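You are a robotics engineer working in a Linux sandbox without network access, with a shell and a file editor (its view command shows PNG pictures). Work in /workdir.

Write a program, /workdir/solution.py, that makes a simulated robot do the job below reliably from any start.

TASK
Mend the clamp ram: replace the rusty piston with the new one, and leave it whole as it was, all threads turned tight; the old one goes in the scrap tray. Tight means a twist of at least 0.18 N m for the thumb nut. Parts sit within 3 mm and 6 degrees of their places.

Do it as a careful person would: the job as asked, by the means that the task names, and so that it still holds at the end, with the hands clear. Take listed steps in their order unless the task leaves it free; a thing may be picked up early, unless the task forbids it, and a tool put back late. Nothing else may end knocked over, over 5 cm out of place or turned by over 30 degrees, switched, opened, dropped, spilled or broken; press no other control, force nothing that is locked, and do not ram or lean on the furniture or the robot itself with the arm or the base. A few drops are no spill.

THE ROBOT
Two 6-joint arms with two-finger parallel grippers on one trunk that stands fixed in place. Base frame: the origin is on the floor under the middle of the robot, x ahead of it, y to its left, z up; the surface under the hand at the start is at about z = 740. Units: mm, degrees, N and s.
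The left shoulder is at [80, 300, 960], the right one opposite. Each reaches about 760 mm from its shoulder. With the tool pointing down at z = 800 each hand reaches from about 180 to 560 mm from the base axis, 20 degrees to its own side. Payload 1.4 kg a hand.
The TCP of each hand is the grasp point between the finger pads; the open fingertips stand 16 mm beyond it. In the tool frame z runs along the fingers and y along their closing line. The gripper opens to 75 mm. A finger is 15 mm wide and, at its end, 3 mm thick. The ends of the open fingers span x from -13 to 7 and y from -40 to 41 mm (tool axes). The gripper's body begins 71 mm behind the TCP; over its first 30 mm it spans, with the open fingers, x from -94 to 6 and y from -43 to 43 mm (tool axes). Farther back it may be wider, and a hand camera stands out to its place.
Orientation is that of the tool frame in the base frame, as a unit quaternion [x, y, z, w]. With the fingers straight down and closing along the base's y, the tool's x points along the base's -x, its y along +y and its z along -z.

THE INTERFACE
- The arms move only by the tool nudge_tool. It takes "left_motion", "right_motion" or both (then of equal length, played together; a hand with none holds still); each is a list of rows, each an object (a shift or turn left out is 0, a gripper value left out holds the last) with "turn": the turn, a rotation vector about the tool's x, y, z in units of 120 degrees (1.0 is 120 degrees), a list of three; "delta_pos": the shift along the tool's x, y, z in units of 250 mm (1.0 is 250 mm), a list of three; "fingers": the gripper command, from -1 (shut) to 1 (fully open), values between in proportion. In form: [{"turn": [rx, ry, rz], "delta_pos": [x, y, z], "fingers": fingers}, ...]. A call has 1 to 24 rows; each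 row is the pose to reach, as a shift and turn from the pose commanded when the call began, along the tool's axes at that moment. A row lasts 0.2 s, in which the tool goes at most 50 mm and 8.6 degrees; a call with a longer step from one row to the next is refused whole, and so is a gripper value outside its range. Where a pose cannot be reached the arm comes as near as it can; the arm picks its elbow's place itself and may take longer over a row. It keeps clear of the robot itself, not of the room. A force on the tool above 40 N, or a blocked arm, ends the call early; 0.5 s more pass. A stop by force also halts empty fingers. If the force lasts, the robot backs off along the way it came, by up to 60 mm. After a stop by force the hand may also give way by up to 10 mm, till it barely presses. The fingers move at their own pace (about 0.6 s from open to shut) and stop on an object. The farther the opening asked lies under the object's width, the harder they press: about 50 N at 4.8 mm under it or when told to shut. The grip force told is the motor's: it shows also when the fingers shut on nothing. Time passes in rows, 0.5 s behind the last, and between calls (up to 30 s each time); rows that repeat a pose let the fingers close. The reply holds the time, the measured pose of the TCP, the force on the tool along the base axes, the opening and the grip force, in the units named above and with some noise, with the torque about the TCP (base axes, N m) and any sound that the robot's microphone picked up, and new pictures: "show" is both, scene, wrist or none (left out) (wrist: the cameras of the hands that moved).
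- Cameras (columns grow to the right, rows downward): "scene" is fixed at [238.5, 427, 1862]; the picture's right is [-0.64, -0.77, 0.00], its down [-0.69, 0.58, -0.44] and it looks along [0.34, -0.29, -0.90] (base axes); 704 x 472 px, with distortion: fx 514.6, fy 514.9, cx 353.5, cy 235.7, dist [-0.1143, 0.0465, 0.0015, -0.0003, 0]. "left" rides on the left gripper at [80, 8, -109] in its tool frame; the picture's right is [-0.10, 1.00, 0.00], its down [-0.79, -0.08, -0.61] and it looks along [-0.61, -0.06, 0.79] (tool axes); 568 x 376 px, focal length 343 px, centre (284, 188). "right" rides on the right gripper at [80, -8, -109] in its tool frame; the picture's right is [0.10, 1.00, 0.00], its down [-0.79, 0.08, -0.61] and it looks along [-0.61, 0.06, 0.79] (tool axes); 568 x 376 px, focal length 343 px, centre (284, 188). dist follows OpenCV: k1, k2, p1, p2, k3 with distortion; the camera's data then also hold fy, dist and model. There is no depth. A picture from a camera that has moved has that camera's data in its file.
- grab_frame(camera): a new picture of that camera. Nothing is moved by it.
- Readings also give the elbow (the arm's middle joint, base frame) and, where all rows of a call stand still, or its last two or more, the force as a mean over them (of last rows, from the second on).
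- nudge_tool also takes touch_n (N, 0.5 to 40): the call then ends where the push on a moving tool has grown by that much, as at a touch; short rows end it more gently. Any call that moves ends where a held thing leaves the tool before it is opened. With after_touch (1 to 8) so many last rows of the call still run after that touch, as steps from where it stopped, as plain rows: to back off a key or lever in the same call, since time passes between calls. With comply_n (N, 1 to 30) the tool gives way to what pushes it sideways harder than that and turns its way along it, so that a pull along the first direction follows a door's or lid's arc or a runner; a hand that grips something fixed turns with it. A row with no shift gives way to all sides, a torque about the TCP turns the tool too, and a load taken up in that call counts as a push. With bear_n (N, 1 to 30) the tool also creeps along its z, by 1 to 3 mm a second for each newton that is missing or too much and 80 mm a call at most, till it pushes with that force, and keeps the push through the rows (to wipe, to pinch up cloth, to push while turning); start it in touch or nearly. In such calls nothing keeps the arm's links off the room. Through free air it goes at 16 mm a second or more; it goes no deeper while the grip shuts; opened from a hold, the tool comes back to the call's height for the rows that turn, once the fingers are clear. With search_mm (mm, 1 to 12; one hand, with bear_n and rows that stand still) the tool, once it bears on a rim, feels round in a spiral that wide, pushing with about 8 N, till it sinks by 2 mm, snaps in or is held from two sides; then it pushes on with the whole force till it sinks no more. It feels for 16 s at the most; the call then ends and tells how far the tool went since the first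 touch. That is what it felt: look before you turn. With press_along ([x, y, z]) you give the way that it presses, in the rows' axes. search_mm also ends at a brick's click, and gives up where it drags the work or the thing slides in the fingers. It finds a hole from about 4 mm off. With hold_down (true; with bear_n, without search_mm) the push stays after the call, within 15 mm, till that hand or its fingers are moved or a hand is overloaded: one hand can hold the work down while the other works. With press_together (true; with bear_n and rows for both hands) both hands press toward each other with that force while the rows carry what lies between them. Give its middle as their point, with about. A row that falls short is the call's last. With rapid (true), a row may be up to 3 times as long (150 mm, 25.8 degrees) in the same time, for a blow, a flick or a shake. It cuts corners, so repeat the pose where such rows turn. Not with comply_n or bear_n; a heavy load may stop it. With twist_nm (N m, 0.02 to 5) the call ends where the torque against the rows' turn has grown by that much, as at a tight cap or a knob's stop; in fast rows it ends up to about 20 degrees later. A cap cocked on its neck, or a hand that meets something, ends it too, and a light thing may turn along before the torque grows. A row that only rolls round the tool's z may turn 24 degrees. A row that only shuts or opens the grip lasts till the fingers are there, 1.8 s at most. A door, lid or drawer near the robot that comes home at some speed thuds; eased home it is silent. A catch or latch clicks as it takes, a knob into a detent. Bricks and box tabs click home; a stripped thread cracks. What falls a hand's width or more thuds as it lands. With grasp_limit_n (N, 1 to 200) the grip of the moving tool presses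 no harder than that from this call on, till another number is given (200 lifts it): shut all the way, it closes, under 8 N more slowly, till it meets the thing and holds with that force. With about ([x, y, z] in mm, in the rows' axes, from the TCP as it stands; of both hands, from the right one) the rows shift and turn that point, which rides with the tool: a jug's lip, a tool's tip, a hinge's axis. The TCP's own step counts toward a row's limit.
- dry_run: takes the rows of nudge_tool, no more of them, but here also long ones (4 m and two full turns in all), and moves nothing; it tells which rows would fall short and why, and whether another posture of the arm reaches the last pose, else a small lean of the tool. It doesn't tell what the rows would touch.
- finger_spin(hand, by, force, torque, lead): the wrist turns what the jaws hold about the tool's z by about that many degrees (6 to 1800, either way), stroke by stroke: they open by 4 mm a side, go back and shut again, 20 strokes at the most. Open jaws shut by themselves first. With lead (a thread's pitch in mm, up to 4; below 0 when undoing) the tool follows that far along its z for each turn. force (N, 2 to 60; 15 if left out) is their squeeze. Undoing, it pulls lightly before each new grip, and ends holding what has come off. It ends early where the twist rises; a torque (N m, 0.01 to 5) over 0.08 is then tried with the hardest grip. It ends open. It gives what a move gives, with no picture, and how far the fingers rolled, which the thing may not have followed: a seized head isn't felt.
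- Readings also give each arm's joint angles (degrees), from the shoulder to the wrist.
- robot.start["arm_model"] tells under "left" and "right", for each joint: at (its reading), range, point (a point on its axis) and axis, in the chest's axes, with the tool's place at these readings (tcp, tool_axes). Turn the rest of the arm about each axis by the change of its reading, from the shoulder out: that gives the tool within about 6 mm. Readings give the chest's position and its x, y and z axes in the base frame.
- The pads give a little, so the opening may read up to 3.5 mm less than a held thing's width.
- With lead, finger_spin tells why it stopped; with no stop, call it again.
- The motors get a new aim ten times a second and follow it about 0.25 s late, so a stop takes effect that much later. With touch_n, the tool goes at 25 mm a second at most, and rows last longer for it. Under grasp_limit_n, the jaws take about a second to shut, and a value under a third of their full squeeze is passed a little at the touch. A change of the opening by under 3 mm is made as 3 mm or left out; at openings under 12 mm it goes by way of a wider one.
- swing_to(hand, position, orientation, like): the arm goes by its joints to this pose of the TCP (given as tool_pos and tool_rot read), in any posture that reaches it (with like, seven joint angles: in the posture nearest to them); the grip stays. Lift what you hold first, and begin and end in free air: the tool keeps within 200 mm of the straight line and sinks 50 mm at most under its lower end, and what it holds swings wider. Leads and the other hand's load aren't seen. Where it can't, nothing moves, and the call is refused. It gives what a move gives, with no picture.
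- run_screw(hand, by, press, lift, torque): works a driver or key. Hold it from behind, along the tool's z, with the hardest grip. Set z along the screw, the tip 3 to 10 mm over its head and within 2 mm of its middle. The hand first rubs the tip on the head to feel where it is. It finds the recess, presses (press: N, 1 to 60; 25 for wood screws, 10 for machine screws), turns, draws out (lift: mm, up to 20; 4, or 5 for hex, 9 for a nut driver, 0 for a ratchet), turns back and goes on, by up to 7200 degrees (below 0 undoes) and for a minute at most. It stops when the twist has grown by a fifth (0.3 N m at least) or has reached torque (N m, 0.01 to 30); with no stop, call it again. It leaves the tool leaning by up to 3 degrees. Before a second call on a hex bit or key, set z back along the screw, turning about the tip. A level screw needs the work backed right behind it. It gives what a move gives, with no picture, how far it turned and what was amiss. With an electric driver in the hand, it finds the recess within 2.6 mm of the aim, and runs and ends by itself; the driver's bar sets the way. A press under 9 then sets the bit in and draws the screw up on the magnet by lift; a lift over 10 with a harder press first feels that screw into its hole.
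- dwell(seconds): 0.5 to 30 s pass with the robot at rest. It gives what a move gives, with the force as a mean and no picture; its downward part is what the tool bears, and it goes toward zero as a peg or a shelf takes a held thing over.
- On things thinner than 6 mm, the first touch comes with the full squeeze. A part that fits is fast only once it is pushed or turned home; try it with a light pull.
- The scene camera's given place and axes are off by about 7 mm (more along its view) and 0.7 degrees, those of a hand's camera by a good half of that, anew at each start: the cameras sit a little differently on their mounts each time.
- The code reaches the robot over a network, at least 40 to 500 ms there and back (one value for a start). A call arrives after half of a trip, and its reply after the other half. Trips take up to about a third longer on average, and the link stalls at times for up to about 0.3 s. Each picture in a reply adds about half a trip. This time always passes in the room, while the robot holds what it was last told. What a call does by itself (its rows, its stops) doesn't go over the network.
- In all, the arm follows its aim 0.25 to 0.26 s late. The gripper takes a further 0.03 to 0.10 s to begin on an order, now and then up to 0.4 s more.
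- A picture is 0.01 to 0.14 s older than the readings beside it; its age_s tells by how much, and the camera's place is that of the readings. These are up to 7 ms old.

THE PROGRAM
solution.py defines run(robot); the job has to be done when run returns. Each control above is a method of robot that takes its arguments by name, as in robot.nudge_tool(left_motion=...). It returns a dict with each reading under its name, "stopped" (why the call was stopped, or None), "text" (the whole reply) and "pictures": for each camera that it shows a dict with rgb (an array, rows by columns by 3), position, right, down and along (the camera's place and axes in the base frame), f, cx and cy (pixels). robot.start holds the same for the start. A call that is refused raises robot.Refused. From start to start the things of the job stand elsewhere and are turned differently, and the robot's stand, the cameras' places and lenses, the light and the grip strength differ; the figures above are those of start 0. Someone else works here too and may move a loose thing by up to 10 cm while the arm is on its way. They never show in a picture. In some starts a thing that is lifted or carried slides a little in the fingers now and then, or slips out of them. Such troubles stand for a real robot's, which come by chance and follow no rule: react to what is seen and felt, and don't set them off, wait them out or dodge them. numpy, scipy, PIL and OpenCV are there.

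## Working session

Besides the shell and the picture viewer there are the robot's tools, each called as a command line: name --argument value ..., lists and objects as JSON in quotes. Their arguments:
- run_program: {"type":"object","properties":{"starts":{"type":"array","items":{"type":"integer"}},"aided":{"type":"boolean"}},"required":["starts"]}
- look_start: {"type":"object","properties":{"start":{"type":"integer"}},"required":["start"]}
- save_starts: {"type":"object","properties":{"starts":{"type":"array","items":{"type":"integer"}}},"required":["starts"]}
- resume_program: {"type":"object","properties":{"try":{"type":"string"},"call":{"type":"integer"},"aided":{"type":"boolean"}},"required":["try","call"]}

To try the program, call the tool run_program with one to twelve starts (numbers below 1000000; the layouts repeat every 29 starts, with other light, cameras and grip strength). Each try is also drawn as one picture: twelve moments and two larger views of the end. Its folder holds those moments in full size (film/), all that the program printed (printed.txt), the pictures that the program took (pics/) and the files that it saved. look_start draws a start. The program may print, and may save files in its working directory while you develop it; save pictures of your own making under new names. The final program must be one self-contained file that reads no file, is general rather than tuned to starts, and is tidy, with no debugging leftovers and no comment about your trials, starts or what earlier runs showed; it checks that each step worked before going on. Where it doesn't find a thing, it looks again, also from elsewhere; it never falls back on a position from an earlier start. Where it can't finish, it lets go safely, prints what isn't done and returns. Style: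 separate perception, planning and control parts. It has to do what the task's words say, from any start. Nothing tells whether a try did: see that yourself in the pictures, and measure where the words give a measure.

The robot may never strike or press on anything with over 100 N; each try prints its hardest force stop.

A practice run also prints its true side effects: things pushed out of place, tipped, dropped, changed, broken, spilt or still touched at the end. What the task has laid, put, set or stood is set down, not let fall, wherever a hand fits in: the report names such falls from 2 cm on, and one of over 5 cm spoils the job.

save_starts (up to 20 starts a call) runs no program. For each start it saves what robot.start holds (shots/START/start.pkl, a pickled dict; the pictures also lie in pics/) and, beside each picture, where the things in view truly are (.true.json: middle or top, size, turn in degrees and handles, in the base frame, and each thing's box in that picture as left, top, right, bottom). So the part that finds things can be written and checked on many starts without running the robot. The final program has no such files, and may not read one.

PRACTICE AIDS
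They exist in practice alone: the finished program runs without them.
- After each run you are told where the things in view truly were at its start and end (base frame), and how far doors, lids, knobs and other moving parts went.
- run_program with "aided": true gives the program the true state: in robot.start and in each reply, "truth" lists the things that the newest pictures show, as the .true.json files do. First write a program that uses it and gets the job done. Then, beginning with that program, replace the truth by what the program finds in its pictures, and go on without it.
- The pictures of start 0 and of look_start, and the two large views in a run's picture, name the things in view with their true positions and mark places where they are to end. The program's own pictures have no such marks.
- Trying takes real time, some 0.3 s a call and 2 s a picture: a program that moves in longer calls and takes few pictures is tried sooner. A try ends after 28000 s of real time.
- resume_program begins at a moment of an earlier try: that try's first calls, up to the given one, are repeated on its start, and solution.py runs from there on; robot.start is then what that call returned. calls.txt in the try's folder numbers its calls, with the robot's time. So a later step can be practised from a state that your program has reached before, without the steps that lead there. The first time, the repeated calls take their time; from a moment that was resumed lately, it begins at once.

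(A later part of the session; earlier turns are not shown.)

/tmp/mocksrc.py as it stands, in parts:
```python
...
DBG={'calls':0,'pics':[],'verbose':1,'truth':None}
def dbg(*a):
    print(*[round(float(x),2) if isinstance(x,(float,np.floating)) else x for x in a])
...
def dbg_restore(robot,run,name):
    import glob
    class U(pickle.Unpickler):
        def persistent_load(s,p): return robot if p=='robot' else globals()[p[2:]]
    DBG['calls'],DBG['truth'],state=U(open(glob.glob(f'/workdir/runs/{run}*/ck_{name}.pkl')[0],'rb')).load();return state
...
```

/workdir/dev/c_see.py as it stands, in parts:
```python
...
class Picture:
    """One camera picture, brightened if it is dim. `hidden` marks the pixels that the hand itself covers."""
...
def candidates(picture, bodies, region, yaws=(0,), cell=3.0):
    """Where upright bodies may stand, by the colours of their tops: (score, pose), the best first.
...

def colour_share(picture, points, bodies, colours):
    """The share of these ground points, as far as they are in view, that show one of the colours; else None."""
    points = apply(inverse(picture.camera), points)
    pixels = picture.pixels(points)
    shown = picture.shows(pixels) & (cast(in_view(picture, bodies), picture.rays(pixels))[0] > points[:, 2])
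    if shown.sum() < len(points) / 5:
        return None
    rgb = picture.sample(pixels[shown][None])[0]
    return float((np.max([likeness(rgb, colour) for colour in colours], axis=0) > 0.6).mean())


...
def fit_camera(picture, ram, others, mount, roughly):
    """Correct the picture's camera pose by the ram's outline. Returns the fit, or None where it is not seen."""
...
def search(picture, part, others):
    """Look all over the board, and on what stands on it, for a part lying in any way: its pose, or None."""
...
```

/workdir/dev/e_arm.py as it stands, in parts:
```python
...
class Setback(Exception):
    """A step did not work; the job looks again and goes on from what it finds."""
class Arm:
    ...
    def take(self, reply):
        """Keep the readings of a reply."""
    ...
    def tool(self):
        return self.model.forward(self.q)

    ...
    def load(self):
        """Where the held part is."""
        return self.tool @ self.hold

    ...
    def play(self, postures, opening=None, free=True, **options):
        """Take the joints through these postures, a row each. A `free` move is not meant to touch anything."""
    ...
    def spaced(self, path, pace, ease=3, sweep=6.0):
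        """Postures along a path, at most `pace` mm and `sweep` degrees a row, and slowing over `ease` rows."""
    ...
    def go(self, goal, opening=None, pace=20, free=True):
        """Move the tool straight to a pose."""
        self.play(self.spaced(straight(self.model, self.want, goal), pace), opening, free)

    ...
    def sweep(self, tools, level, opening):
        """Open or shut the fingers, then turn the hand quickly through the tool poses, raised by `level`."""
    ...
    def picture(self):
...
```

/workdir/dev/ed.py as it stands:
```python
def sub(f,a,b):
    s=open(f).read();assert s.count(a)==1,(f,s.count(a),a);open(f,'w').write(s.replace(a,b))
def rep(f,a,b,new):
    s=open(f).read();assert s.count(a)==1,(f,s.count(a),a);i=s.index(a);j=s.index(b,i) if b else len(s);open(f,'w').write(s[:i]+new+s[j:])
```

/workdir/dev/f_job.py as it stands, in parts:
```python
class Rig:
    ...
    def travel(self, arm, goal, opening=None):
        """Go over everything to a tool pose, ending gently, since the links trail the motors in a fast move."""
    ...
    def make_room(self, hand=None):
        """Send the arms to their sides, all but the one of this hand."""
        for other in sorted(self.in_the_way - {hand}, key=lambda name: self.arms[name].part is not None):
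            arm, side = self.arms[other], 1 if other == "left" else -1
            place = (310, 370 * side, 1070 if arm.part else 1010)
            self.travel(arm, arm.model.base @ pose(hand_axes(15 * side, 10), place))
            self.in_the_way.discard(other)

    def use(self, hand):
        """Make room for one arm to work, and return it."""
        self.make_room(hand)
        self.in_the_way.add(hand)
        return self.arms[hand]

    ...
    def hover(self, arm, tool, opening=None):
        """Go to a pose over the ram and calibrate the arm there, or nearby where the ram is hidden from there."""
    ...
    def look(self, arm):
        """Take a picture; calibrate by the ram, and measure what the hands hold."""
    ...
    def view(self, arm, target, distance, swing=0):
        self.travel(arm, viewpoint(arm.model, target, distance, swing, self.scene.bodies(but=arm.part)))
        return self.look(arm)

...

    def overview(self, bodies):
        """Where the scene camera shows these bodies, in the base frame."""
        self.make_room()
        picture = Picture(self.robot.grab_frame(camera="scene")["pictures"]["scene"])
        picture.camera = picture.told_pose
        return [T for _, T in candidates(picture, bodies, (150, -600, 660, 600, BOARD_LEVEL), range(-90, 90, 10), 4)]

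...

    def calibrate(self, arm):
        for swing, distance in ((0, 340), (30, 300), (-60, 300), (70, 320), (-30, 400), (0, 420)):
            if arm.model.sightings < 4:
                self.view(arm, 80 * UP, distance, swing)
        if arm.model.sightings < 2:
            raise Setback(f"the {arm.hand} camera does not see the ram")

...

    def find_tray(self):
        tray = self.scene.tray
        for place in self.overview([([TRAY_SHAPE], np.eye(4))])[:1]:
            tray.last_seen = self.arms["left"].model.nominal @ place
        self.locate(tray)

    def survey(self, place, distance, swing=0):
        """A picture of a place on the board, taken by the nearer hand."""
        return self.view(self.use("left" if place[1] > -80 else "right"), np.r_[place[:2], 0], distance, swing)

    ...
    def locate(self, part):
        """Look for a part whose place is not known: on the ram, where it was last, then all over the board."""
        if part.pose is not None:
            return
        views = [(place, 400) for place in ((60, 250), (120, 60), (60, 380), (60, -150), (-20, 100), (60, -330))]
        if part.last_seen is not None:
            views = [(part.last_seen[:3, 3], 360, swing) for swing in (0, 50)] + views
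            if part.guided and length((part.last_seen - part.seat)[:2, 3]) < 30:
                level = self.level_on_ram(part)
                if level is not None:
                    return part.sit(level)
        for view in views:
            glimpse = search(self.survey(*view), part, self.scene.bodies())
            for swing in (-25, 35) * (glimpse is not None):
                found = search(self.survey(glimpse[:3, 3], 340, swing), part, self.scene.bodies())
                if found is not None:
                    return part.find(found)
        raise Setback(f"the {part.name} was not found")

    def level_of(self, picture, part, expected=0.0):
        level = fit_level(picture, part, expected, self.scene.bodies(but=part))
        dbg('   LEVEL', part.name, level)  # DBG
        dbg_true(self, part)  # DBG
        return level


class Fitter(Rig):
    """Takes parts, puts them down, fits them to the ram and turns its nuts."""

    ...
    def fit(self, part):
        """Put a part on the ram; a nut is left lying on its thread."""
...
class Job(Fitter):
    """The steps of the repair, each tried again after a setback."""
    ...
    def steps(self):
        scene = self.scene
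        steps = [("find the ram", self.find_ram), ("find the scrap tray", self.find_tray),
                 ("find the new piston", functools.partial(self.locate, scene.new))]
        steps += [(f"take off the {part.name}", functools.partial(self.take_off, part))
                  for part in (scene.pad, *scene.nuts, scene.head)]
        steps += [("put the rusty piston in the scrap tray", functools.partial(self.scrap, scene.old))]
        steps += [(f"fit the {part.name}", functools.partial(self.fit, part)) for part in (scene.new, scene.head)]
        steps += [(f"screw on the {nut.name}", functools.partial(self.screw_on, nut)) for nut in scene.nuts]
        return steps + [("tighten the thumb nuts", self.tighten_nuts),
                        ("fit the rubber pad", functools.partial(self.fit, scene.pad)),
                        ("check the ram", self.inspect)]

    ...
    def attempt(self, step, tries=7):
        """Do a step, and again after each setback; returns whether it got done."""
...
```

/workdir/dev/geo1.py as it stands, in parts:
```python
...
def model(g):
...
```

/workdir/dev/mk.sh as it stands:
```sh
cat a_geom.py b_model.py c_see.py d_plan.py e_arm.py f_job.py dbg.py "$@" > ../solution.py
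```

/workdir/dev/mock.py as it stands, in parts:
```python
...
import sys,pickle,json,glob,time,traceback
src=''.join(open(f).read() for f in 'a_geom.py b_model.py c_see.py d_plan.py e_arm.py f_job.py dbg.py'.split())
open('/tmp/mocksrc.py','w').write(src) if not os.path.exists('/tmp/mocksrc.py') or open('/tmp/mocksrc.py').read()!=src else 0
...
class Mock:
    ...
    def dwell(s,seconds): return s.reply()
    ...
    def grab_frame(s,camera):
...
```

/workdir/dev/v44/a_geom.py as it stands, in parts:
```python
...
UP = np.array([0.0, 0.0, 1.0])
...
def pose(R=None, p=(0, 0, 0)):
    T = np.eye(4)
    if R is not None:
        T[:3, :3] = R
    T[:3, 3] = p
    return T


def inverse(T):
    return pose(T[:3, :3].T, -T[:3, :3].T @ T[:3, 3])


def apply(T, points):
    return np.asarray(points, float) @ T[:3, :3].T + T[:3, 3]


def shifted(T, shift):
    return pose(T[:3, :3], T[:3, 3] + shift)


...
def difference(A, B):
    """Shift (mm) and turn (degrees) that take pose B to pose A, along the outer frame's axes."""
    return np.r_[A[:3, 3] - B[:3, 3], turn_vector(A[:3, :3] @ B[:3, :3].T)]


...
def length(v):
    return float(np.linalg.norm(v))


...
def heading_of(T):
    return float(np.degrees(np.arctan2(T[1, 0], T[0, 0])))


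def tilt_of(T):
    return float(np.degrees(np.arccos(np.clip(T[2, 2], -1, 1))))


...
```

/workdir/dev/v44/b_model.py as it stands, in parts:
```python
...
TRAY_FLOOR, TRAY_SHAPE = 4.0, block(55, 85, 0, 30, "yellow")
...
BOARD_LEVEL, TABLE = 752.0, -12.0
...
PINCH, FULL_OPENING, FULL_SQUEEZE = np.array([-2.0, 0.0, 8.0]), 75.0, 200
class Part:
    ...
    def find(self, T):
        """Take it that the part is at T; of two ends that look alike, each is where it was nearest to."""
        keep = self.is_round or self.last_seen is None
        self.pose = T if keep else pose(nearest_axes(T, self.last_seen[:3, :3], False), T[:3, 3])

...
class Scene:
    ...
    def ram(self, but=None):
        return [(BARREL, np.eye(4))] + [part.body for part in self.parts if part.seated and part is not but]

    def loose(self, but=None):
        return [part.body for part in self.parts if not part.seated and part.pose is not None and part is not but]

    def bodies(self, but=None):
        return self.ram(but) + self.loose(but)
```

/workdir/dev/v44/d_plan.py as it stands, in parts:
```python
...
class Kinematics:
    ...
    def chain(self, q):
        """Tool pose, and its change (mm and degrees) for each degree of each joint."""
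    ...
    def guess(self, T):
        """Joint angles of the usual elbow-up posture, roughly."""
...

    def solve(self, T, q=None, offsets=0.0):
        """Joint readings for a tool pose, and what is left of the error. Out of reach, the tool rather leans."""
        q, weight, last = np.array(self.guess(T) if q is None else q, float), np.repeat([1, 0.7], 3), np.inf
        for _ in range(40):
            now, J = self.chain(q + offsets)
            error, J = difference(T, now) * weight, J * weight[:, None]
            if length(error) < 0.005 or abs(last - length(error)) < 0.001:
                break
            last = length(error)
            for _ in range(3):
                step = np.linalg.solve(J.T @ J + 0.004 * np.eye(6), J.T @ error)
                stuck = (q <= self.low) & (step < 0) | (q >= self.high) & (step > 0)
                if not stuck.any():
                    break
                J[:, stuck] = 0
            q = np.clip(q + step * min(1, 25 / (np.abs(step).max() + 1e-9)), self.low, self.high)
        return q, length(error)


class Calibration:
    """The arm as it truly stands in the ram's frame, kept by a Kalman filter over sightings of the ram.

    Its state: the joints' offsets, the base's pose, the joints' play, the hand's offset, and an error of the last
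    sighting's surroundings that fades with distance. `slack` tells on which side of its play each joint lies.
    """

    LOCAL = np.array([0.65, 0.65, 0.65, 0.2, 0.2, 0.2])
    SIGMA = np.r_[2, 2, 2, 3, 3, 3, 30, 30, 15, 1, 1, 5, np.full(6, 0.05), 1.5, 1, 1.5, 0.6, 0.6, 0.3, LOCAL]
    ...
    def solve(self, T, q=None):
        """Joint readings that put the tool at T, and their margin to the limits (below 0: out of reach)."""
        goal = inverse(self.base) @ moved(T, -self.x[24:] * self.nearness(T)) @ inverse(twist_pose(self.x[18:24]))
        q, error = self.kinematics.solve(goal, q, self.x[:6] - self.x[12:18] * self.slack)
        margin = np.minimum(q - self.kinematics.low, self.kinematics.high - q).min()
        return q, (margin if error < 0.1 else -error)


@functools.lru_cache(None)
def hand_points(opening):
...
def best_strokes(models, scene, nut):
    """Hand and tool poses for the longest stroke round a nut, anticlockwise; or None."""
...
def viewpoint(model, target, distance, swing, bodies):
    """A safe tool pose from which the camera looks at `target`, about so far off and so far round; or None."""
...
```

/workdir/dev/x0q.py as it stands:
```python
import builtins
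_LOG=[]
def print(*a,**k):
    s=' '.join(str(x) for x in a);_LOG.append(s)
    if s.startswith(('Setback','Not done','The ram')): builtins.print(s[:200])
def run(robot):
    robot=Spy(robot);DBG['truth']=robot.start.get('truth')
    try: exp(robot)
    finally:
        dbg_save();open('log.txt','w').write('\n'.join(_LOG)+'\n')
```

View /tmp/b.png

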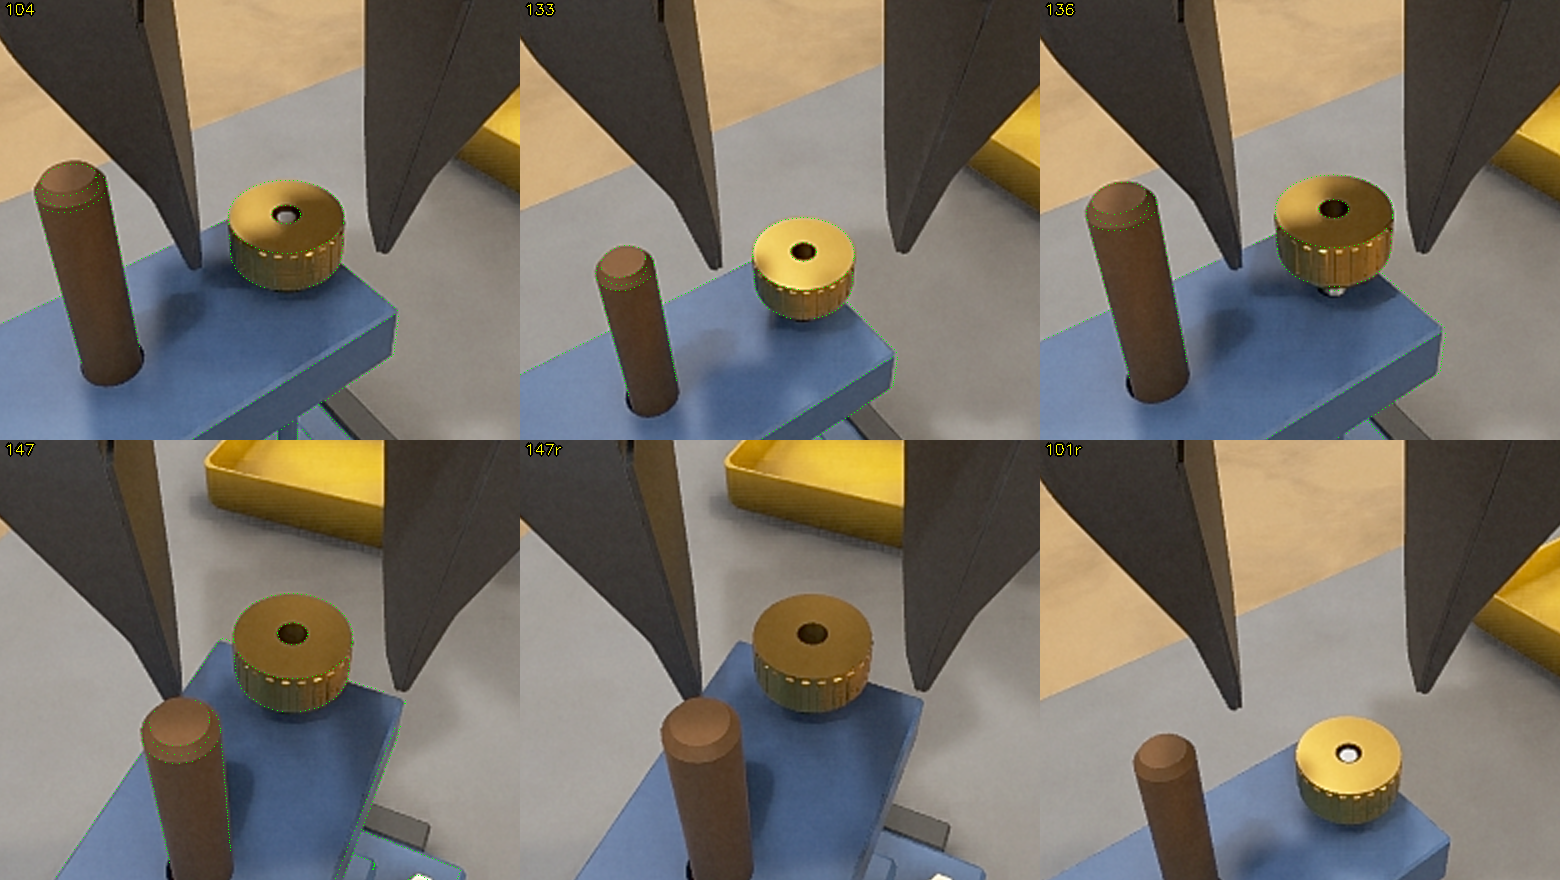

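View /workdir/runs/044_start206/pics/006_scene.png

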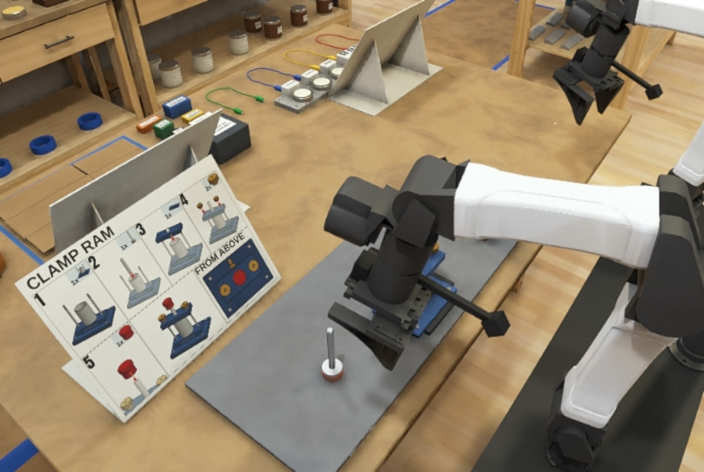

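```bash
cd /workdir/dev; cat > x14.py <<'E'
def exp(robot):
    job=dbg_restore(robot,'044_start161','10');sc=job.scene;nut=sc.nuts[1]
    hand,tools=best_strokes(job.models,sc,nut);arm=job.use(hand);m=len(tools)//2
    P=builtins.print
    P(hand,len(tools),'x',arm.model.x,'lean',180-tilt_of(tools[0]))
    def see(tag,goal):
        pic=arm.picture();fit=fit_camera(pic,sc.ram(),sc.loose(),arm.mount,False);seen=pic.camera@inverse(arm.mount)
        at=pose(p=PINCH)
        P(tag,'h %.0f'%(heading_of(goal[:,1:])-90),'read-goal',difference(arm.tool@at,goal@at)[:3].round(1),'seen-read',difference(seen@at,arm.tool@at).round(1) if fit else None,fit and fit.found,'sag',arm.sag.round(1),'F',arm.force.round(0),'q',arm.q.round(0))
    job.hover(arm,shifted(tools[m],30*UP),nut.width+14);job.look(arm)
    L=24
    for i in (m,m//2,0,m//2,m,m+m//2,len(tools)-1,m):
        g=shifted(tools[i],L*UP);arm.go(g);arm.take(robot.dwell(seconds=.6));see('slow',g)
    arm.sweep(tools[m::-1],L,36.4);see('sweep',shifted(tools[0],L*UP))
    for k in range(2):
        arm.sweep(tools,L,36.4);see('sweep',shifted(tools[-1],L*UP));arm.take(robot.dwell(seconds=1));see('  later',shifted(tools[-1],L*UP))
        arm.sweep(tools[::-1],L,36.4);see('sweep',shifted(tools[0],L*UP));arm.take(robot.dwell(seconds=1));see('  later',shifted(tools[0],L*UP))
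E
sh mk.sh x0q.py x14.py
```

```text
(no output)
```

resume_program --try "044_start161" --call 99

```text
start 161: the program crashed; ended at 265 s after 10 calls; force stops 0; side effects: none; picture: runs/045_start161/film.png
truly, at the start (base frame, mm): new piston middle [466.0, 274.0, 816.0], turned -130.0 degrees; ram head middle [485.0, 110.0, 852.0], turned -90.0 degrees; rubber pad middle [485.0, 110.0, 908.0], turned -90.0 degrees; thumb nut middle [485.0, 155.0, 871.0], turned -90.0 degrees; thumb nut middle [485.0, 65.0, 871.0], turned -90.0 degrees; rusty piston middle [485.0, 110.0, 846.0], turned -90.0 degrees; ram scrap top [535.0, -190.0, 756.0], turned -90.0 degrees; scrap tray middle [535.0, -190.0, 767.0], turned -90.0 degrees; ram barrel middle [485.0, 110.0, 815.0], turned -90.0 degrees; ram kit board middle [555.0, 110.0, 752.0], turned -90.0 degrees
truly, at the end (base frame, mm): new piston middle [466.0, 274.0, 816.0], turned -130.0 degrees; ram head middle [485.0, 110.0, 853.0], turned -90.0 degrees; rubber pad middle [472.0, 356.0, 764.0], turned -60.0 degrees; thumb nut middle [558.0, 241.0, 760.0], turned 60.0 degrees; thumb nut middle [485.0, 65.0, 871.0], turned -90.0 degrees; rusty piston middle [485.0, 110.0, 846.0], turned -90.0 degrees; ram scrap top [535.0, -190.0, 756.0], turned -90.0 degrees; ram barrel middle [485.0, 110.0, 815.0], turned -90.0 degrees; ram kit board middle [555.0, 110.0, 752.0], turned -90.0 degrees; scrap tray middle [535.0, -190.0, 767.0], turned -90.0 degrees
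left 23 x [ -0.76   1.32  -0.87   5.51   1.53  -2.05  22.19 -12.36   1.1    0.25  -0.59  -1.63   0.15   0.07   0.     0.02   0.03   0.05  -0.44  -0.68  -0.36  -0.05  -0.01   0.07  -1.04  -0.63  -0.68   0.07   0.02  -0.04] lean 16.000000000000114
slow h -30 read-goal [1.4 1.3 4.5] seen-read [ 0.6  0.   1.4 -0.  -0.1 -0. ] 213 sag [ 0.1 -0.1  0.2 -0.1  0.2  0.3] F [-2.  2. -1.] q [29. 39. 65. 53. 88.  2.]
slow h -90 read-goal [-0.8 -0.8  1. ] seen-read [ 1.6  0.8  0.9  0.2 -0.1  0.1] 162 sag [ 0.1 -0.   0.1 -0.1 -0.   0.1] F [-6.  4. -1.] q [ 28.  44.  58.  65.  74. -57.]
Traceback (most recent call last):
  File "solution.py", line 2030, in run
    try: exp(robot)
         ~~~^^^^^^^
  File "solution.py", line 2045, in exp
    g=shifted(tools[i],L*UP);arm.go(g);arm.take(robot.dwell(seconds=.6));see('slow',g)
                             ~~~~~~^^^
  File "solution.py", line 1262, in go
    self.play(self.spaced(straight(self.model, self.want, goal), pace), opening, free)
    ~~~~~~~~~^^^^^^^^^^^^^^^^^^^^^^^^^^^^^^^^^^^^^^^^^^^^^^^^^^^^^^^^^^^^^^^^^^^^^^^^^
  File "solution.py", line 1232, in play
    raise Setback(f"the {self.hand} hand met something")
<run_path>.Setback: the left hand met something
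```

```bash
cd /workdir/dev; tail -8 ../runs/045_start161/log.txt | cut -c1-200; python3 - <<'E'
import pickle,numpy as np
np.set_printoptions(suppress=True,linewidth=200,precision=1)
for l in pickle.load(open('../runs/045_start161/log.pkl','rb'))[-3:]: print(l[0],'want',l[2],'q',l[4],'F',l[8],l[9])
for l in pickle.load(open('../runs/044_start161/log.pkl','rb')):
    if 105<=l[0]<=116 or 164<=l[0]<=168: print(l[0],'want',l[2],'q-want',l[4]-l[2],'F',l[8],l[9].round(2))
E
tail -3 ../runs/045_start161/calls.txt | cut -c1-400
```

```text
   sight left [-0.12  0.09 -0.03 -0.06 -0.14 -0.08] 
[103] 256.5 l nudge 1   p [ -2.3 -41.7 160.5] F [-3.6  2.  -1.1] Tz -0.02 w 39.2 0.0  
         sag [ 0.1  -0.11  0.17 -0.15  0.17  0.29]
[105]   fit ram 0.81 213 [0.18 0.1  0.18 0.09 0.18 0.12]
[106] 261.0 l nudge 12   p [  0.2 -39.9 156.5] F [-7.1  3.3 -2.1] Tz 0.06 w 39.2 0.1  
         sag [ 0.11 -0.02  0.08 -0.09 -0.03  0.06]
[108]   fit ram 0.84 162 [0.14 0.31 0.33 0.11 0.12 0.15]
[109] 265.3 l nudge 11   p [ 29.  -57.9 156.7] F [-6.5  3.1 -2.7] Tz -0.04 w 39.2 0.2  
103 want [29.3 39.9 65.2 53.5 87.9  2.5] q [29.1 39.3 65.2 53.5 87.7  2.1] F [-3.6  2.  -1.1] [ 0.  0. -0.]
106 want [ 28.4  44.1  57.6  64.8  74.  -57.5] q [ 28.4  43.9  57.8  64.7  74.3 -57.2] F [-7.1  3.3 -2.1] [ 0.  -0.1  0.1]
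109 want [  28.1   53.2   41.3   85.8   73.1 -109.5] q [  28.2   53.4   41.    78.9   72.9 -109.1] F [-6.5  3.1 -2.7] [-0.4 -0.7 -0. ]
105 want [29.3 40.  70.7 47.9 87.7  2.4] q-want [ 0.1 -0.4  0.3 -0.4  0.1  0.3] F [-7.9  4.8  0.2] [-0. -0. -0.]
106 want [29.4 39.9 71.  47.5 87.8  2. ] q-want [-0.1 -0.2 -0.   0.2 -0.2 -0. ] F [-2.3  1.   0.1] [0.  0.  0.1]
107 want [  28.3   52.    49.    79.3   73.  -109.6] q-want [ 0.   0.2 -0.1  0.   0.2 -0.1] F [-10.8   5.5  -2.1] [ 0.  -0.1 -0. ]
108 want [ 30.   51.4  50.   78.8 102.9 113.8] q-want [ 0.   0.1 -0.1 -0.  -0.8 -0.4] F [-4.   2.7  0.1] [ 0.1  0.2 -0. ]
109 want [  28.4   52.1   48.9   79.4   73.  -109.5] q-want [ 0.1  0.4 -0.5  0.3  0.3  0.1] F [-11.2   5.6  -2.3] [-0.1  0.   0.1]
110 want [ 30.   51.4  49.9  78.9 102.9 113.8] q-want [ 0.1  0.2 -0.4 -0.1 -0.9 -0.4] F [ 8.1 -6.3  3.9] [ 0.   0.  -0.1]
111 want [  28.4   52.1   48.7   79.6   73.  -109.5] q-want [ 0.  -0.3  0.6 -0.4 -0.2  0.1] F [-8.5  4.9 -1.4] [-0.  -0.   0.1]
112 want [ 30.   51.4  49.7  79.1 102.9 113.8] q-want [ 0.1  0.6 -1.1  1.  -0.4 -0.1] F [-9.   6.1  0.8] [-0.2 -0.3 -0. ]
113 want [  28.4   52.1   48.6   79.7   73.  -109.5] q-want [-0.1 -0.2  0.7 -0.2 -0.1 -0.2] F [-4.6  2.2 -1. ] [ 0.1 -0.   0.1]
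114 want [ 30.   51.5  49.6  79.2 102.9 113.8] q-want [-0.   0.5 -0.9  0.6 -0.6 -0.2] F [-7.8  4.7 -1.9] [-0.1 -0.3 -0. ]
115 want [  28.4   52.1   48.4   79.9   73.  -109.5] q-want [ 0.1  0.3 -0.7 -0.2  0.2 -0.2] F [-11.4   6.3  -1.1] [-0.1 -0.   0. ]
116 want [ 30.   51.5  49.4  79.4 102.9 113.8] q-want [ 0.1  0.2 -0.4  0.1 -1.1  0.2] F [-7.3  4.7  0.2] [-0.2 -0.3 -0.1]
164 want [29.3 40.1 69.  49.3 87.8  1.9] q-want [-0.  -0.1  0.4 -0.4  0.  -0. ] F [ 1.7 -1.9  0. ] [ 0. -0.  0.]
165 want [  28.5   52.6   46.5   81.2   73.  -109.8] q-want [ 0.  -0.7  0.8 -1.5  0.1  0.3] F [-17.1   9.2  -4.8] [-0.5 -0.8 -0.1]
166 want [ 30.1  51.9  48.   80.4 102.9 113.4] q-want [ 0.3  0.3 -0.6  0.2 -0.9 -0. ] F [-6.4  4.   1.2] [-0.1 -0.1 -0.1]
167 want [  28.5   52.7   46.6   81.1   73.  -109.7] q-want [ 0.  -0.1  0.4 -1.5  0.3  0.3] F [-15.3   8.6  -5. ] [-0.5 -0.7  0. ]
168 want [ 30.1  51.9  47.8  80.5 102.9 113.4] q-want [  -1.7  -11.4   20.4  -24.6  -16.6 -122.7] F [-0.9  0.5 -0.8] [0.1 0.  0. ]
107 262.2 s dwell
108 262.2 s grab_frame
109 265.3 s nudge_tool
```

```bash
cd /workdir/dev; python3 - <<'E'
import pickle,numpy as np,glob
np.set_printoptions(suppress=True,linewidth=200,precision=1)
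st=pickle.load(open(sorted(glob.glob('../shots/*/start.pkl'))[0],'rb'));print(np.array(st['arm_model']['left']['range']).T, st['arm_model']['left']['at'])
exec(open('a_geom.py').read()+open('b_model.py').read())
class U(pickle.Unpickler):
    def persistent_load(s,p): return None if p=='robot' else (type(p[2:],(),{}) if p[2:].istitle() else [])
    def find_class(s,m,n):
        try: return super().find_class(m,n)
        except Exception: return type(n,(),{})
for run in sorted(glob.glob('../runs/04[4]_start*')+glob.glob('../runs/03[58]_start*')):
    L=pickle.load(open(run+'/log.pkl','rb'));ck=sorted(glob.glob(run+'/ck_*.pkl'),key=lambda f:int(f.split('_')[-1][:-4]))
    if not ck: continue
    job=U(open(ck[0],'rb')).load()[2];s=run[-12:]
    for h in('left','right'):
        W=np.array([l[2] for l in L if l[1]==h and not l[5]]);Q=np.array([l[4] for l in L if l[1]==h and not l[5]]);k=W[:,3].argmax()
        s+=' | %s off %s maxwant %.1f q %.1f (yaw %.0f roll %.0f)'%(h[0],job.arms[h].model.x[:6],W[k,3],Q[k,3],W[k,4],W[k,5])
    print(s)
E
```

```text
[[-148.  -88.    0.    2.  -88.    2. -118.]
 [ 173.  118.    0.  175.   88.  178.  118.]] [-0.03, 26.77, 0.0, 93.29, 60.0, 90.37, -0.32]
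035_start118 | l off [-0.3  0.9 -0.3  2.8  0.3  1.9] maxwant 80.7 q 80.4 (yaw 89 roll 74) | r off [-0.2 -0.1  0.1  0.4 -1.  -1. ] maxwant 81.1 q 81.7 (yaw 84 roll -34)
035_start119 | l off [ 2.3  0.6 -0.2 -2.8  2.2 -2.8] maxwant 89.3 q 89.3 (yaw 87 roll -1) | r off [-0.1  1.1 -0.6 -2.4  2.8  2.7] maxwant 82.3 q 82.6 (yaw 77 roll -90)
035_start120 | l off [3.1 0.8 0.5 2.8 0.7 0.9] maxwant 85.3 q 83.4 (yaw 88 roll -74) | r off [-0.2  0.7  0.2 -2.5  0.2  2.2] maxwant 81.4 q 81.7 (yaw 79 roll -90)
035_start122 | l off [ 1.2  1.2 -0.3  1.8  2.5 -3.5] maxwant 86.5 q 86.3 (yaw 87 roll -57) | r off [ 0.3  0.8 -0.2 -3.2  0.1 -0.5] maxwant 83.4 q 83.6 (yaw 57 roll -67)
035_start123 | l off [-1.3  0.6 -0.8 -2.9 -1.   1.9] maxwant 84.4 q 84.7 (yaw 75 roll -111) | r off [ 1.3  0.9  0.4 -0.4  0.9  3.1] maxwant 84.6 q 85.1 (yaw 103 roll 114)
035_start126 | l off [ 1.3  0.5 -0.1 -2.2  0.2 -1.9] maxwant 86.5 q 86.6 (yaw 89 roll -56) | r off [ 1.4  0.4 -0.4 -5.4 -1.5 -0.4] maxwant 83.4 q 83.8 (yaw 91 roll -0)
035_start127 | l off [-0.7  0.6  0.   6.9  0.7 -0.2] maxwant 81.5 q 81.4 (yaw 89 roll 0) | r off [ 0.5 -0.  -0.1  0.9 -1.  -2.8] maxwant 80.9 q 80.9 (yaw 130 roll 89)
035_start130 | l off [ 0.3  0.6 -0.1 -1.7  0.7  0.1] maxwant 83.1 q 83.3 (yaw 89 roll -0) | r off [-2.   0.7 -1.2  2.7  3.6 -2.2] maxwant 86.5 q 86.0 (yaw 85 roll 96)
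035_start131 | l off [ 0.2  0.6  0.1 -2.   0.6 -2.9] maxwant 83.5 q 82.9 (yaw 89 roll 4) | r off [ 1.   1.2 -0.7 -0.3  0.1 -1.2] maxwant 81.3 q 81.4 (yaw 83 roll -34)
035_start134 | l off [ 0.1  0.7  0.5 -1.4 -1.3 -0.2] maxwant 83.8 q 83.6 (yaw 90 roll -92) | r off [ 0.2  1.5 -0.9 -0.3 -0.1 -0.1] maxwant 78.8 q 79.3 (yaw 89 roll 0)
038_start135 | l off [-1.   0.8 -0.   2.7  0.4  2.2] maxwant 86.5 q 85.3 (yaw 89 roll -70) | r off [-0.1 -0.  -0.1 -1.6  0.9 -0.1] maxwant 83.2 q 83.3 (yaw 83 roll -34)
038_start136 | l off [-0.4  1.5 -0.1  3.8  0.2 -0.4] maxwant 86.5 q 83.1 (yaw 89 roll -64) | r off [ 0.   0.3  0.   1.  -1.2  1.3] maxwant 82.2 q 82.0 (yaw 110 roll 72)
038_start137 | l off [-1.3  0.6 -0.1 -2.4  0.7  1.4] maxwant 86.5 q 85.2 (yaw 89 roll 4) | r off [-0.1  0.2 -0.7  0.  -0.2 -0.7] maxwant 81.8 q 81.7 (yaw 104 roll 46)
038_start138 | l off [-0.9  0.2  0.1  4.3 -0.6 -1.3] maxwant 86.5 q 81.6 (yaw 90 roll -23) | r off [ 1.   0.7  0.4 -1.6  1.8 -1.5] maxwant 80.7 q 80.6 (yaw 127 roll 88)
038_start139 | l off [ 1.   1.   0.1  2.6 -1.4 -1.1] maxwant 86.5 q 85.4 (yaw 92 roll -51) | r off [ 1.2  0.7 -0.3 -1.3 -0.4 -1.2] maxwant 82.1 q 81.1 (yaw 129 roll 88)
038_start141 | l off [-1.2  1.  -0.1  3.1  2.3  0.6] maxwant 83.0 q 82.3 (yaw 87 roll 35) | r off [-1.9  1.3 -0.4  3.2 -3.8  1.7] maxwant 81.9 q 82.2 (yaw 93 roll -80)
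038_start143 | l off [-0.4  0.9  0.4 -3.5  0.5  1.2] maxwant 85.6 q 85.9 (yaw 89 roll -45) | r off [ 0.2  0.7  0.2 -1.1  1.3 -2. ] maxwant 82.1 q 82.4 (yaw 82 roll -34)
038_start144 | l off [ 0.4  0.9  0.4 -1.1  2.9  0.1] maxwant 83.1 q 82.9 (yaw 87 roll -27) | r off [-0.1 -0.3 -0.  -1.  -2.3 -0.6] maxwant 79.7 q 79.9 (yaw 92 roll -79)
038_start145 | l off [ 1.   0.9  0.1 -0.9  0.3 -0.4] maxwant 86.5 q 86.5 (yaw 82 roll 15) | r off [ 0.6  0.9 -0.7 -2.8 -1.4 -0.9] maxwant 83.2 q 83.9 (yaw 58 roll -66)
038_start150 | l off [-0.5  0.3 -0.2  2.   2.2  0.7] maxwant 82.9 q 82.7 (yaw 88 roll -1) | r off [ 1.9  0.6 -0.1  0.4 -1.5 -1.5] maxwant 82.5 q 81.7 (yaw 83 roll -49)
038_start157 | l off [-0.4  0.8 -0.2  2.5 -0.4  1.2] maxwant 82.9 q 83.2 (yaw 90 roll -2) | r off [-0.1  0.4 -0.1  1.   1.3 -2. ] maxwant 81.5 q 82.3 (yaw 108 roll 75)
038_start161 | l off [ 5.7 -0.1  0.5  5.3  1.3 -1.9] maxwant 83.0 q 82.8 (yaw 98 roll 84) | r off [-1.4  0.5 -0.2 -1.4  0.6  1.3] maxwant 83.3 q 82.2 (yaw 103 roll 45)
044_start161 | l off [-0.8  1.3 -0.9  5.5  1.5 -2.1] maxwant 82.9 q 82.8 (yaw 98 roll 84) | r off [-0.8  0.5 -0.  -1.6  0.7  1.3] maxwant 83.0 q 82.9 (yaw 103 roll 45)
044_start200 | l off [-0.   0.9 -0.2  0.5 -0.3  0.9] maxwant 80.5 q 80.2 (yaw 90 roll 75) | r off [ 0.1 -0.1 -0.5 -2.  -0.4 -1.4] maxwant 80.8 q 80.6 (yaw 109 roll 75)
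044_start201 | l off [-0.1  0.9  0.3 -3.5  0.7  1.4] maxwant 86.5 q 87.0 (yaw 89 roll -51) | r off [ 0.2  0.4  0.3 -1.   1.3 -2.1] maxwant 82.3 q 82.6 (yaw 82 roll -34)
044_start202 | l off [ 0.1  0.7  0.5 -1.   3.   0.2] maxwant 82.4 q 82.9 (yaw 87 roll -0) | r off [ 0.6 -0.3  0.1 -1.3 -2.4 -0.8] maxwant 81.2 q 80.9 (yaw 90 roll -0)
044_start203 | l off [ 0.   0.6  0.3 -1.   0.3 -0.4] maxwant 84.0 q 83.5 (yaw 77 roll -53) | r off [ 0.4  0.4 -0.6 -2.6 -1.7 -0.9] maxwant 83.1 q 83.5 (yaw 58 roll -66)
044_start204 | l off [-0.6  0.3  0.7  5.6 -1.1 -2.4] maxwant 80.2 q 79.7 (yaw 90 roll 2) | r off [-0.3  0.8  0.2  0.6 -0.9 -3.6] maxwant 81.4 q 81.7 (yaw 82 roll -47)
044_start205 | l off [ 0.2  0.9 -0.5  3.1  0.2  1.7] maxwant 86.2 q 81.6 (yaw 90 roll 23) | r off [ 0.3 -0.1  0.2  0.2 -1.1 -1.1] maxwant 81.2 q 81.0 (yaw 84 roll -34)
044_start207 | l off [0.3 0.9 0.3 2.9 0.7 0.8] maxwant 86.2 q 84.4 (yaw 89 roll -38) | r off [-0.7  0.5  0.4 -2.6  0.1  2.2] maxwant 83.4 q 82.8 (yaw 129 roll 85)
044_start208 | l off [ 0.6  0.3 -0.4  2.2  2.3  0.6] maxwant 82.7 q 82.8 (yaw 88 roll -1) | r off [-0.1  0.3 -0.2  0.7 -1.6 -1.2] maxwant 82.3 q 82.2 (yaw 83 roll -49)
044_start209 | l off [ 0.2  1.1 -0.5  2.   2.4 -3.6] maxwant 86.5 q 86.1 (yaw 88 roll -56) | r off [-0.   0.6 -0.3 -3.1 -0.1 -0.6] maxwant 77.8 q 77.7 (yaw 77 roll -36)
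044_start210 | l off [ 0.2  0.5 -1.  -2.8 -1.   1.7] maxwant 83.4 q 83.9 (yaw 56 roll -87) | r off [ 0.1  0.6  0.3 -0.3  1.   3.3] maxwant 83.5 q 83.1 (yaw 103 roll 114)
```

```bash
cd /workdir/dev; cat > x15.py <<'E'
def exp(robot):
    job=dbg_restore(robot,'044_start161','10');arm=job.use('left');P=builtins.print
    job.travel(arm,shifted(arm.tool,[-40,60,60]))
    for yaw,roll in ((73,-110),(90,-110),(105,-110),(73,-90),(73,-60),(90,0),(105,60),(105,90),(105,114),(73,114)):
        base=np.array([15,40,42,70,yaw,roll.__float__()]);out=[]
        arm.play(arm.spaced(np.linspace(arm.want,base,12),30),free=False)
        for pitch in (80,83,86.5):
            q=base.copy();q[3]=pitch
            arm.play(list(np.linspace(arm.want,q,4)[1:])+[q],free=False);out.append('%.1f (%.2f)'%(arm.q[3],length(arm.torque)))
        P(yaw,roll,'z %.0f'%arm.tool[2,3],out)
    robot.grab_frame(camera='scene')
E
sh mk.sh x0q.py x15.py
```

```text
(no output)
```

resume_program --try "044_start161" --call 99

```text
start 161: the program ran to its end; ended at 320 s after 42 calls; force stops 0; side effects: none; picture: runs/046_start161/film.png
truly, at the start (base frame, mm): new piston middle [466.0, 274.0, 816.0], turned -130.0 degrees; ram head middle [485.0, 110.0, 852.0], turned -90.0 degrees; rubber pad middle [485.0, 110.0, 908.0], turned -90.0 degrees; thumb nut middle [485.0, 155.0, 871.0], turned -90.0 degrees; thumb nut middle [485.0, 65.0, 871.0], turned -90.0 degrees; rusty piston middle [485.0, 110.0, 846.0], turned -90.0 degrees; ram scrap top [535.0, -190.0, 756.0], turned -90.0 degrees; scrap tray middle [535.0, -190.0, 767.0], turned -90.0 degrees; ram barrel middle [485.0, 110.0, 815.0], turned -90.0 degrees; ram kit board middle [555.0, 110.0, 752.0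], turned -90.0 degrees
truly, at the end (base frame, mm): new piston middle [466.0, 274.0, 816.0], turned -130.0 degrees; ram head middle [485.0, 110.0, 853.0], turned -90.0 degrees; rubber pad middle [472.0, 356.0, 764.0], turned -60.0 degrees; thumb nut middle [558.0, 241.0, 760.0], turned 60.0 degrees; thumb nut middle [485.0, 65.0, 871.0], turned -90.0 degrees; rusty piston middle [485.0, 110.0, 846.0], turned -90.0 degrees; ram scrap top [535.0, -190.0, 756.0], turned -90.0 degrees; ram barrel middle [485.0, 110.0, 815.0], turned -90.0 degrees; ram kit board middle [555.0, 110.0, 752.0], turned -90.0 degrees; scrap tray middle [535.0, -190.0, 767.0], turned -90.0 degrees
73 -110 z 264 ['79.6 (0.05)', '80.3 (0.26)', '80.8 (0.63)']
90 -110 z 271 ['78.9 (0.09)', '80.6 (0.18)', '81.2 (0.53)']
105 -110 z 288 ['79.4 (0.04)', '80.9 (0.10)', '81.3 (0.46)']
73 -90 z 266 ['78.8 (0.06)', '80.4 (0.20)', '80.8 (0.65)']
73 -60 z 260 ['79.2 (0.06)', '80.3 (0.26)', '80.8 (0.61)']
90 0 z 262 ['78.6 (0.08)', '80.6 (0.20)', '81.0 (0.62)']
105 60 z 261 ['79.6 (0.06)', '80.7 (0.20)', '81.2 (0.54)']
105 90 z 262 ['79.3 (0.03)', '80.8 (0.15)', '81.2 (0.55)']
105 114 z 266 ['79.3 (0.08)', '80.7 (0.18)', '81.2 (0.51)']
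73 114 z 293 ['79.9 (0.05)', '80.2 (0.36)', '80.7 (0.67)']
```

```bash
cd /workdir/dev; cat > /tmp/e.py <<'E'
from ed import *
rep('d_plan.py','''    def solve(self, T, q=None, offsets=0.0):''','''class Calibration:''','''    def solve(self, T, q=None, offsets=0.0):
        """Joint readings for a tool pose, and their margin to the limits (below 0: out of reach; the tool then leans).

        A joint meets its stop by its true angle, so the `offsets` of the readings narrow the limits, with some to spare.
        """
        low, high = self.low + np.maximum(-1.45 * offsets, 0), self.high - np.maximum(1.45 * offsets, 0)
        q, weight, last = np.clip(self.guess(T) if q is None else q, low, high), np.repeat([1, 0.7], 3), np.inf
        for _ in range(40):
            now, J = self.chain(q + offsets)
            error, J = difference(T, now) * weight, J * weight[:, None]
            if length(error) < 0.005 or abs(last - length(error)) < 0.001:
                break
            last = length(error)
            for _ in range(3):
                step = np.linalg.solve(J.T @ J + 0.004 * np.eye(6), J.T @ error)
                stuck = (q <= low) & (step < 0) | (q >= high) & (step > 0)
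                if not stuck.any():
                    break
                J[:, stuck] = 0
            q = np.clip(q + step * min(1, 25 / (np.abs(step).max() + 1e-9)), low, high)
        return q, (np.minimum(q - low, high - q).min() if length(error) < 0.1 else -length(error))


''')
rep('d_plan.py','''        q, error = self.kinematics.solve(goal''','''@functools.lru_cache''','''        return self.kinematics.solve(goal, q, self.x[:6] - self.x[12:18] * self.slack)


''')
sub('c_see.py','''def colour_share(''','''def likely_places(pictures, bodies):
    """Where in the base frame upright bodies may stand, by pictures from uncalibrated cameras; the likeliest first."""
    found = []
    for picture in pictures:
        picture.camera = picture.told_pose
        found += candidates(picture, bodies, (150, -600, 660, 600, BOARD_LEVEL), range(-90, 90, 10), 4)
        dbg('cands', [(round(float(s), 2), T[:2, 3].round().tolist(), round(heading_of(T))) for s, T in candidates(picture, bodies, (150, -600, 660, 600, BOARD_LEVEL), range(-90, 90, 10), 4)[:2]])  # DBG
    return [T for _, T in sorted(found, key=lambda candidate: -candidate[0])]


def colour_share(''')
rep('f_job.py','''    def overview(self, bodies):''','''    def calibrate(self, arm):''','''    def overview(self, ahead, aside):
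        """Pictures of the bench by the scene camera, and by each hand of a place so far ahead and to its own side."""
        self.make_room()
        pictures = [Picture(self.robot.grab_frame(camera="scene")["pictures"]["scene"])]
        for hand, side in (("left", 1), ("right", -1)):
            arm = self.use(hand)
            target = apply(arm.model.base, [ahead, side * aside, BOARD_LEVEL])
            self.travel(arm, viewpoint(arm.model, target, 480, 0, []))
            pictures.append(arm.picture())
        return pictures

    def find_ram(self):
        for ahead, aside in ((450, 130), (530, 260), (370, 260)):
            pictures = self.overview(ahead, aside)
            for place in likely_places(pictures, self.scene.ram())[:3]:
                dbg('ram', place[:3, 3], heading_of(place))  # DBG
                for arm in self.arms.values():
                    arm.model = Calibration(arm.kinematics, inverse(place))
                try:
                    for hand in ("right", "left"):
                        self.calibrate(self.use(hand))
                except Setback:
                    self.make_room()
                    continue
                for tray in likely_places(pictures, [([TRAY_SHAPE], np.eye(4))])[:1]:
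                    self.scene.tray.last_seen = inverse(place) @ tray
                return
        raise Setback("the ram was not found")

''')
rep('f_job.py','''    def find_tray(self):''','''    def survey(self''','')
sub('f_job.py','''        steps = [("find the ram", self.find_ram), ("find the scrap tray", self.find_tray),
                 ("find the new piston", functools.partial(self.locate, scene.new))]
''','''        steps = [("find the ram", self.find_ram)]
        steps += [(f"find the {part.name}", functools.partial(self.locate, part)) for part in (scene.tray, scene.new)]
''')
rep('f_job.py','''        for view in views:
            glimpse''','''    def level_of(self''','''        for view in views:
            glimpse = self.seek(part, *view)
            for swing in (-25, 35) * (glimpse is not None):
                found = self.seek(part, glimpse[:3, 3], 340, swing)
                if found is not None:
                    return part.find(found)
        raise Setback(f"the {part.name} was not found")

    def seek(self, part, *view):
        """The pose of a part as one view shows it; None where it does not, or where no hand can take that view."""
        try:
            return search(self.survey(*view), part, self.scene.bodies())
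        except Setback as setback:
            print("Setback:", setback)
            return None

''')
E
PYTHONPATH=. python3 /tmp/e.py; grep -n "nominal" [a-f]_*.py; grep -n "kin\[h\]\|\.solve(\|off" mock.py | cut -c1-220 | head -20
cat > x16.py <<'E'
def exp(robot):
    job=Job(robot)
    for name,step in job.steps()[:2]: job.attempt(step,1)
    for l in _LOG:
        if l.startswith(('cands','ram ')): builtins.print(l)
E
sh mk.sh x0q.py x16.py
```

```text
d_plan.py:84:        self.kinematics, self.nominal, self.slack = kinematics, base, np.zeros(6)
d_plan.py:90:        return twist_pose(self.x[6:12]) @ self.nominal
d_plan.py:107:        return twist_pose(x[6:12]) @ self.nominal @ tool @ twist_pose(x[18:24])
1:# mock.py layout seed slips moves [only-part] : offline stand-in for the robot
18:        s.off={h:rng.normal(0,[1,1,1,1.7,1.7,1.7]) for h in H};s.cmd={h:s.kin[h].rest.copy() for h in H};s.q=dict(s.cmd);s.free=dict(s.cmd);s.drag={h:Arm.DRAG*rng.uniform(.85,1.15,6) for h in H};s.sagq={h:np.array([0,
25:    def tool(s,h,q=None): return s.W@s.kin[h].forward((s.q[h] if q is None else q)+s.off[h])
29:            T=s.kin[h].forward(s.q[h]);r.update({h+'_tool_pos':T[:3,3],h+'_tool_rot':Rotation.from_matrix(T[:3,:3]).as_quat(),h+'_joint angles':np.insert(s.q[h],2,0),h+'_grip_width':s.w[h],h+'_grip_force':40 if s.held
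64:            if length(shift)>0.01: q=s.kin[h].solve(inverse(s.W)@shifted(T,shift),q,s.off[h])[0]
97:        h='left' if left_motion else 'right';rows=left_motion or right_motion;k=s.kin[h];T0=last=k.forward(s.cmd[h]);assert len(rows)<=24
112:            q,e=k.solve(g,s.cmd[h])
122:        h=camera;C=s.kin[h].forward(s.q[h])@MOUNT[h];V=inverse(s.tool(h)@MOUNT[h]);f=343.
```

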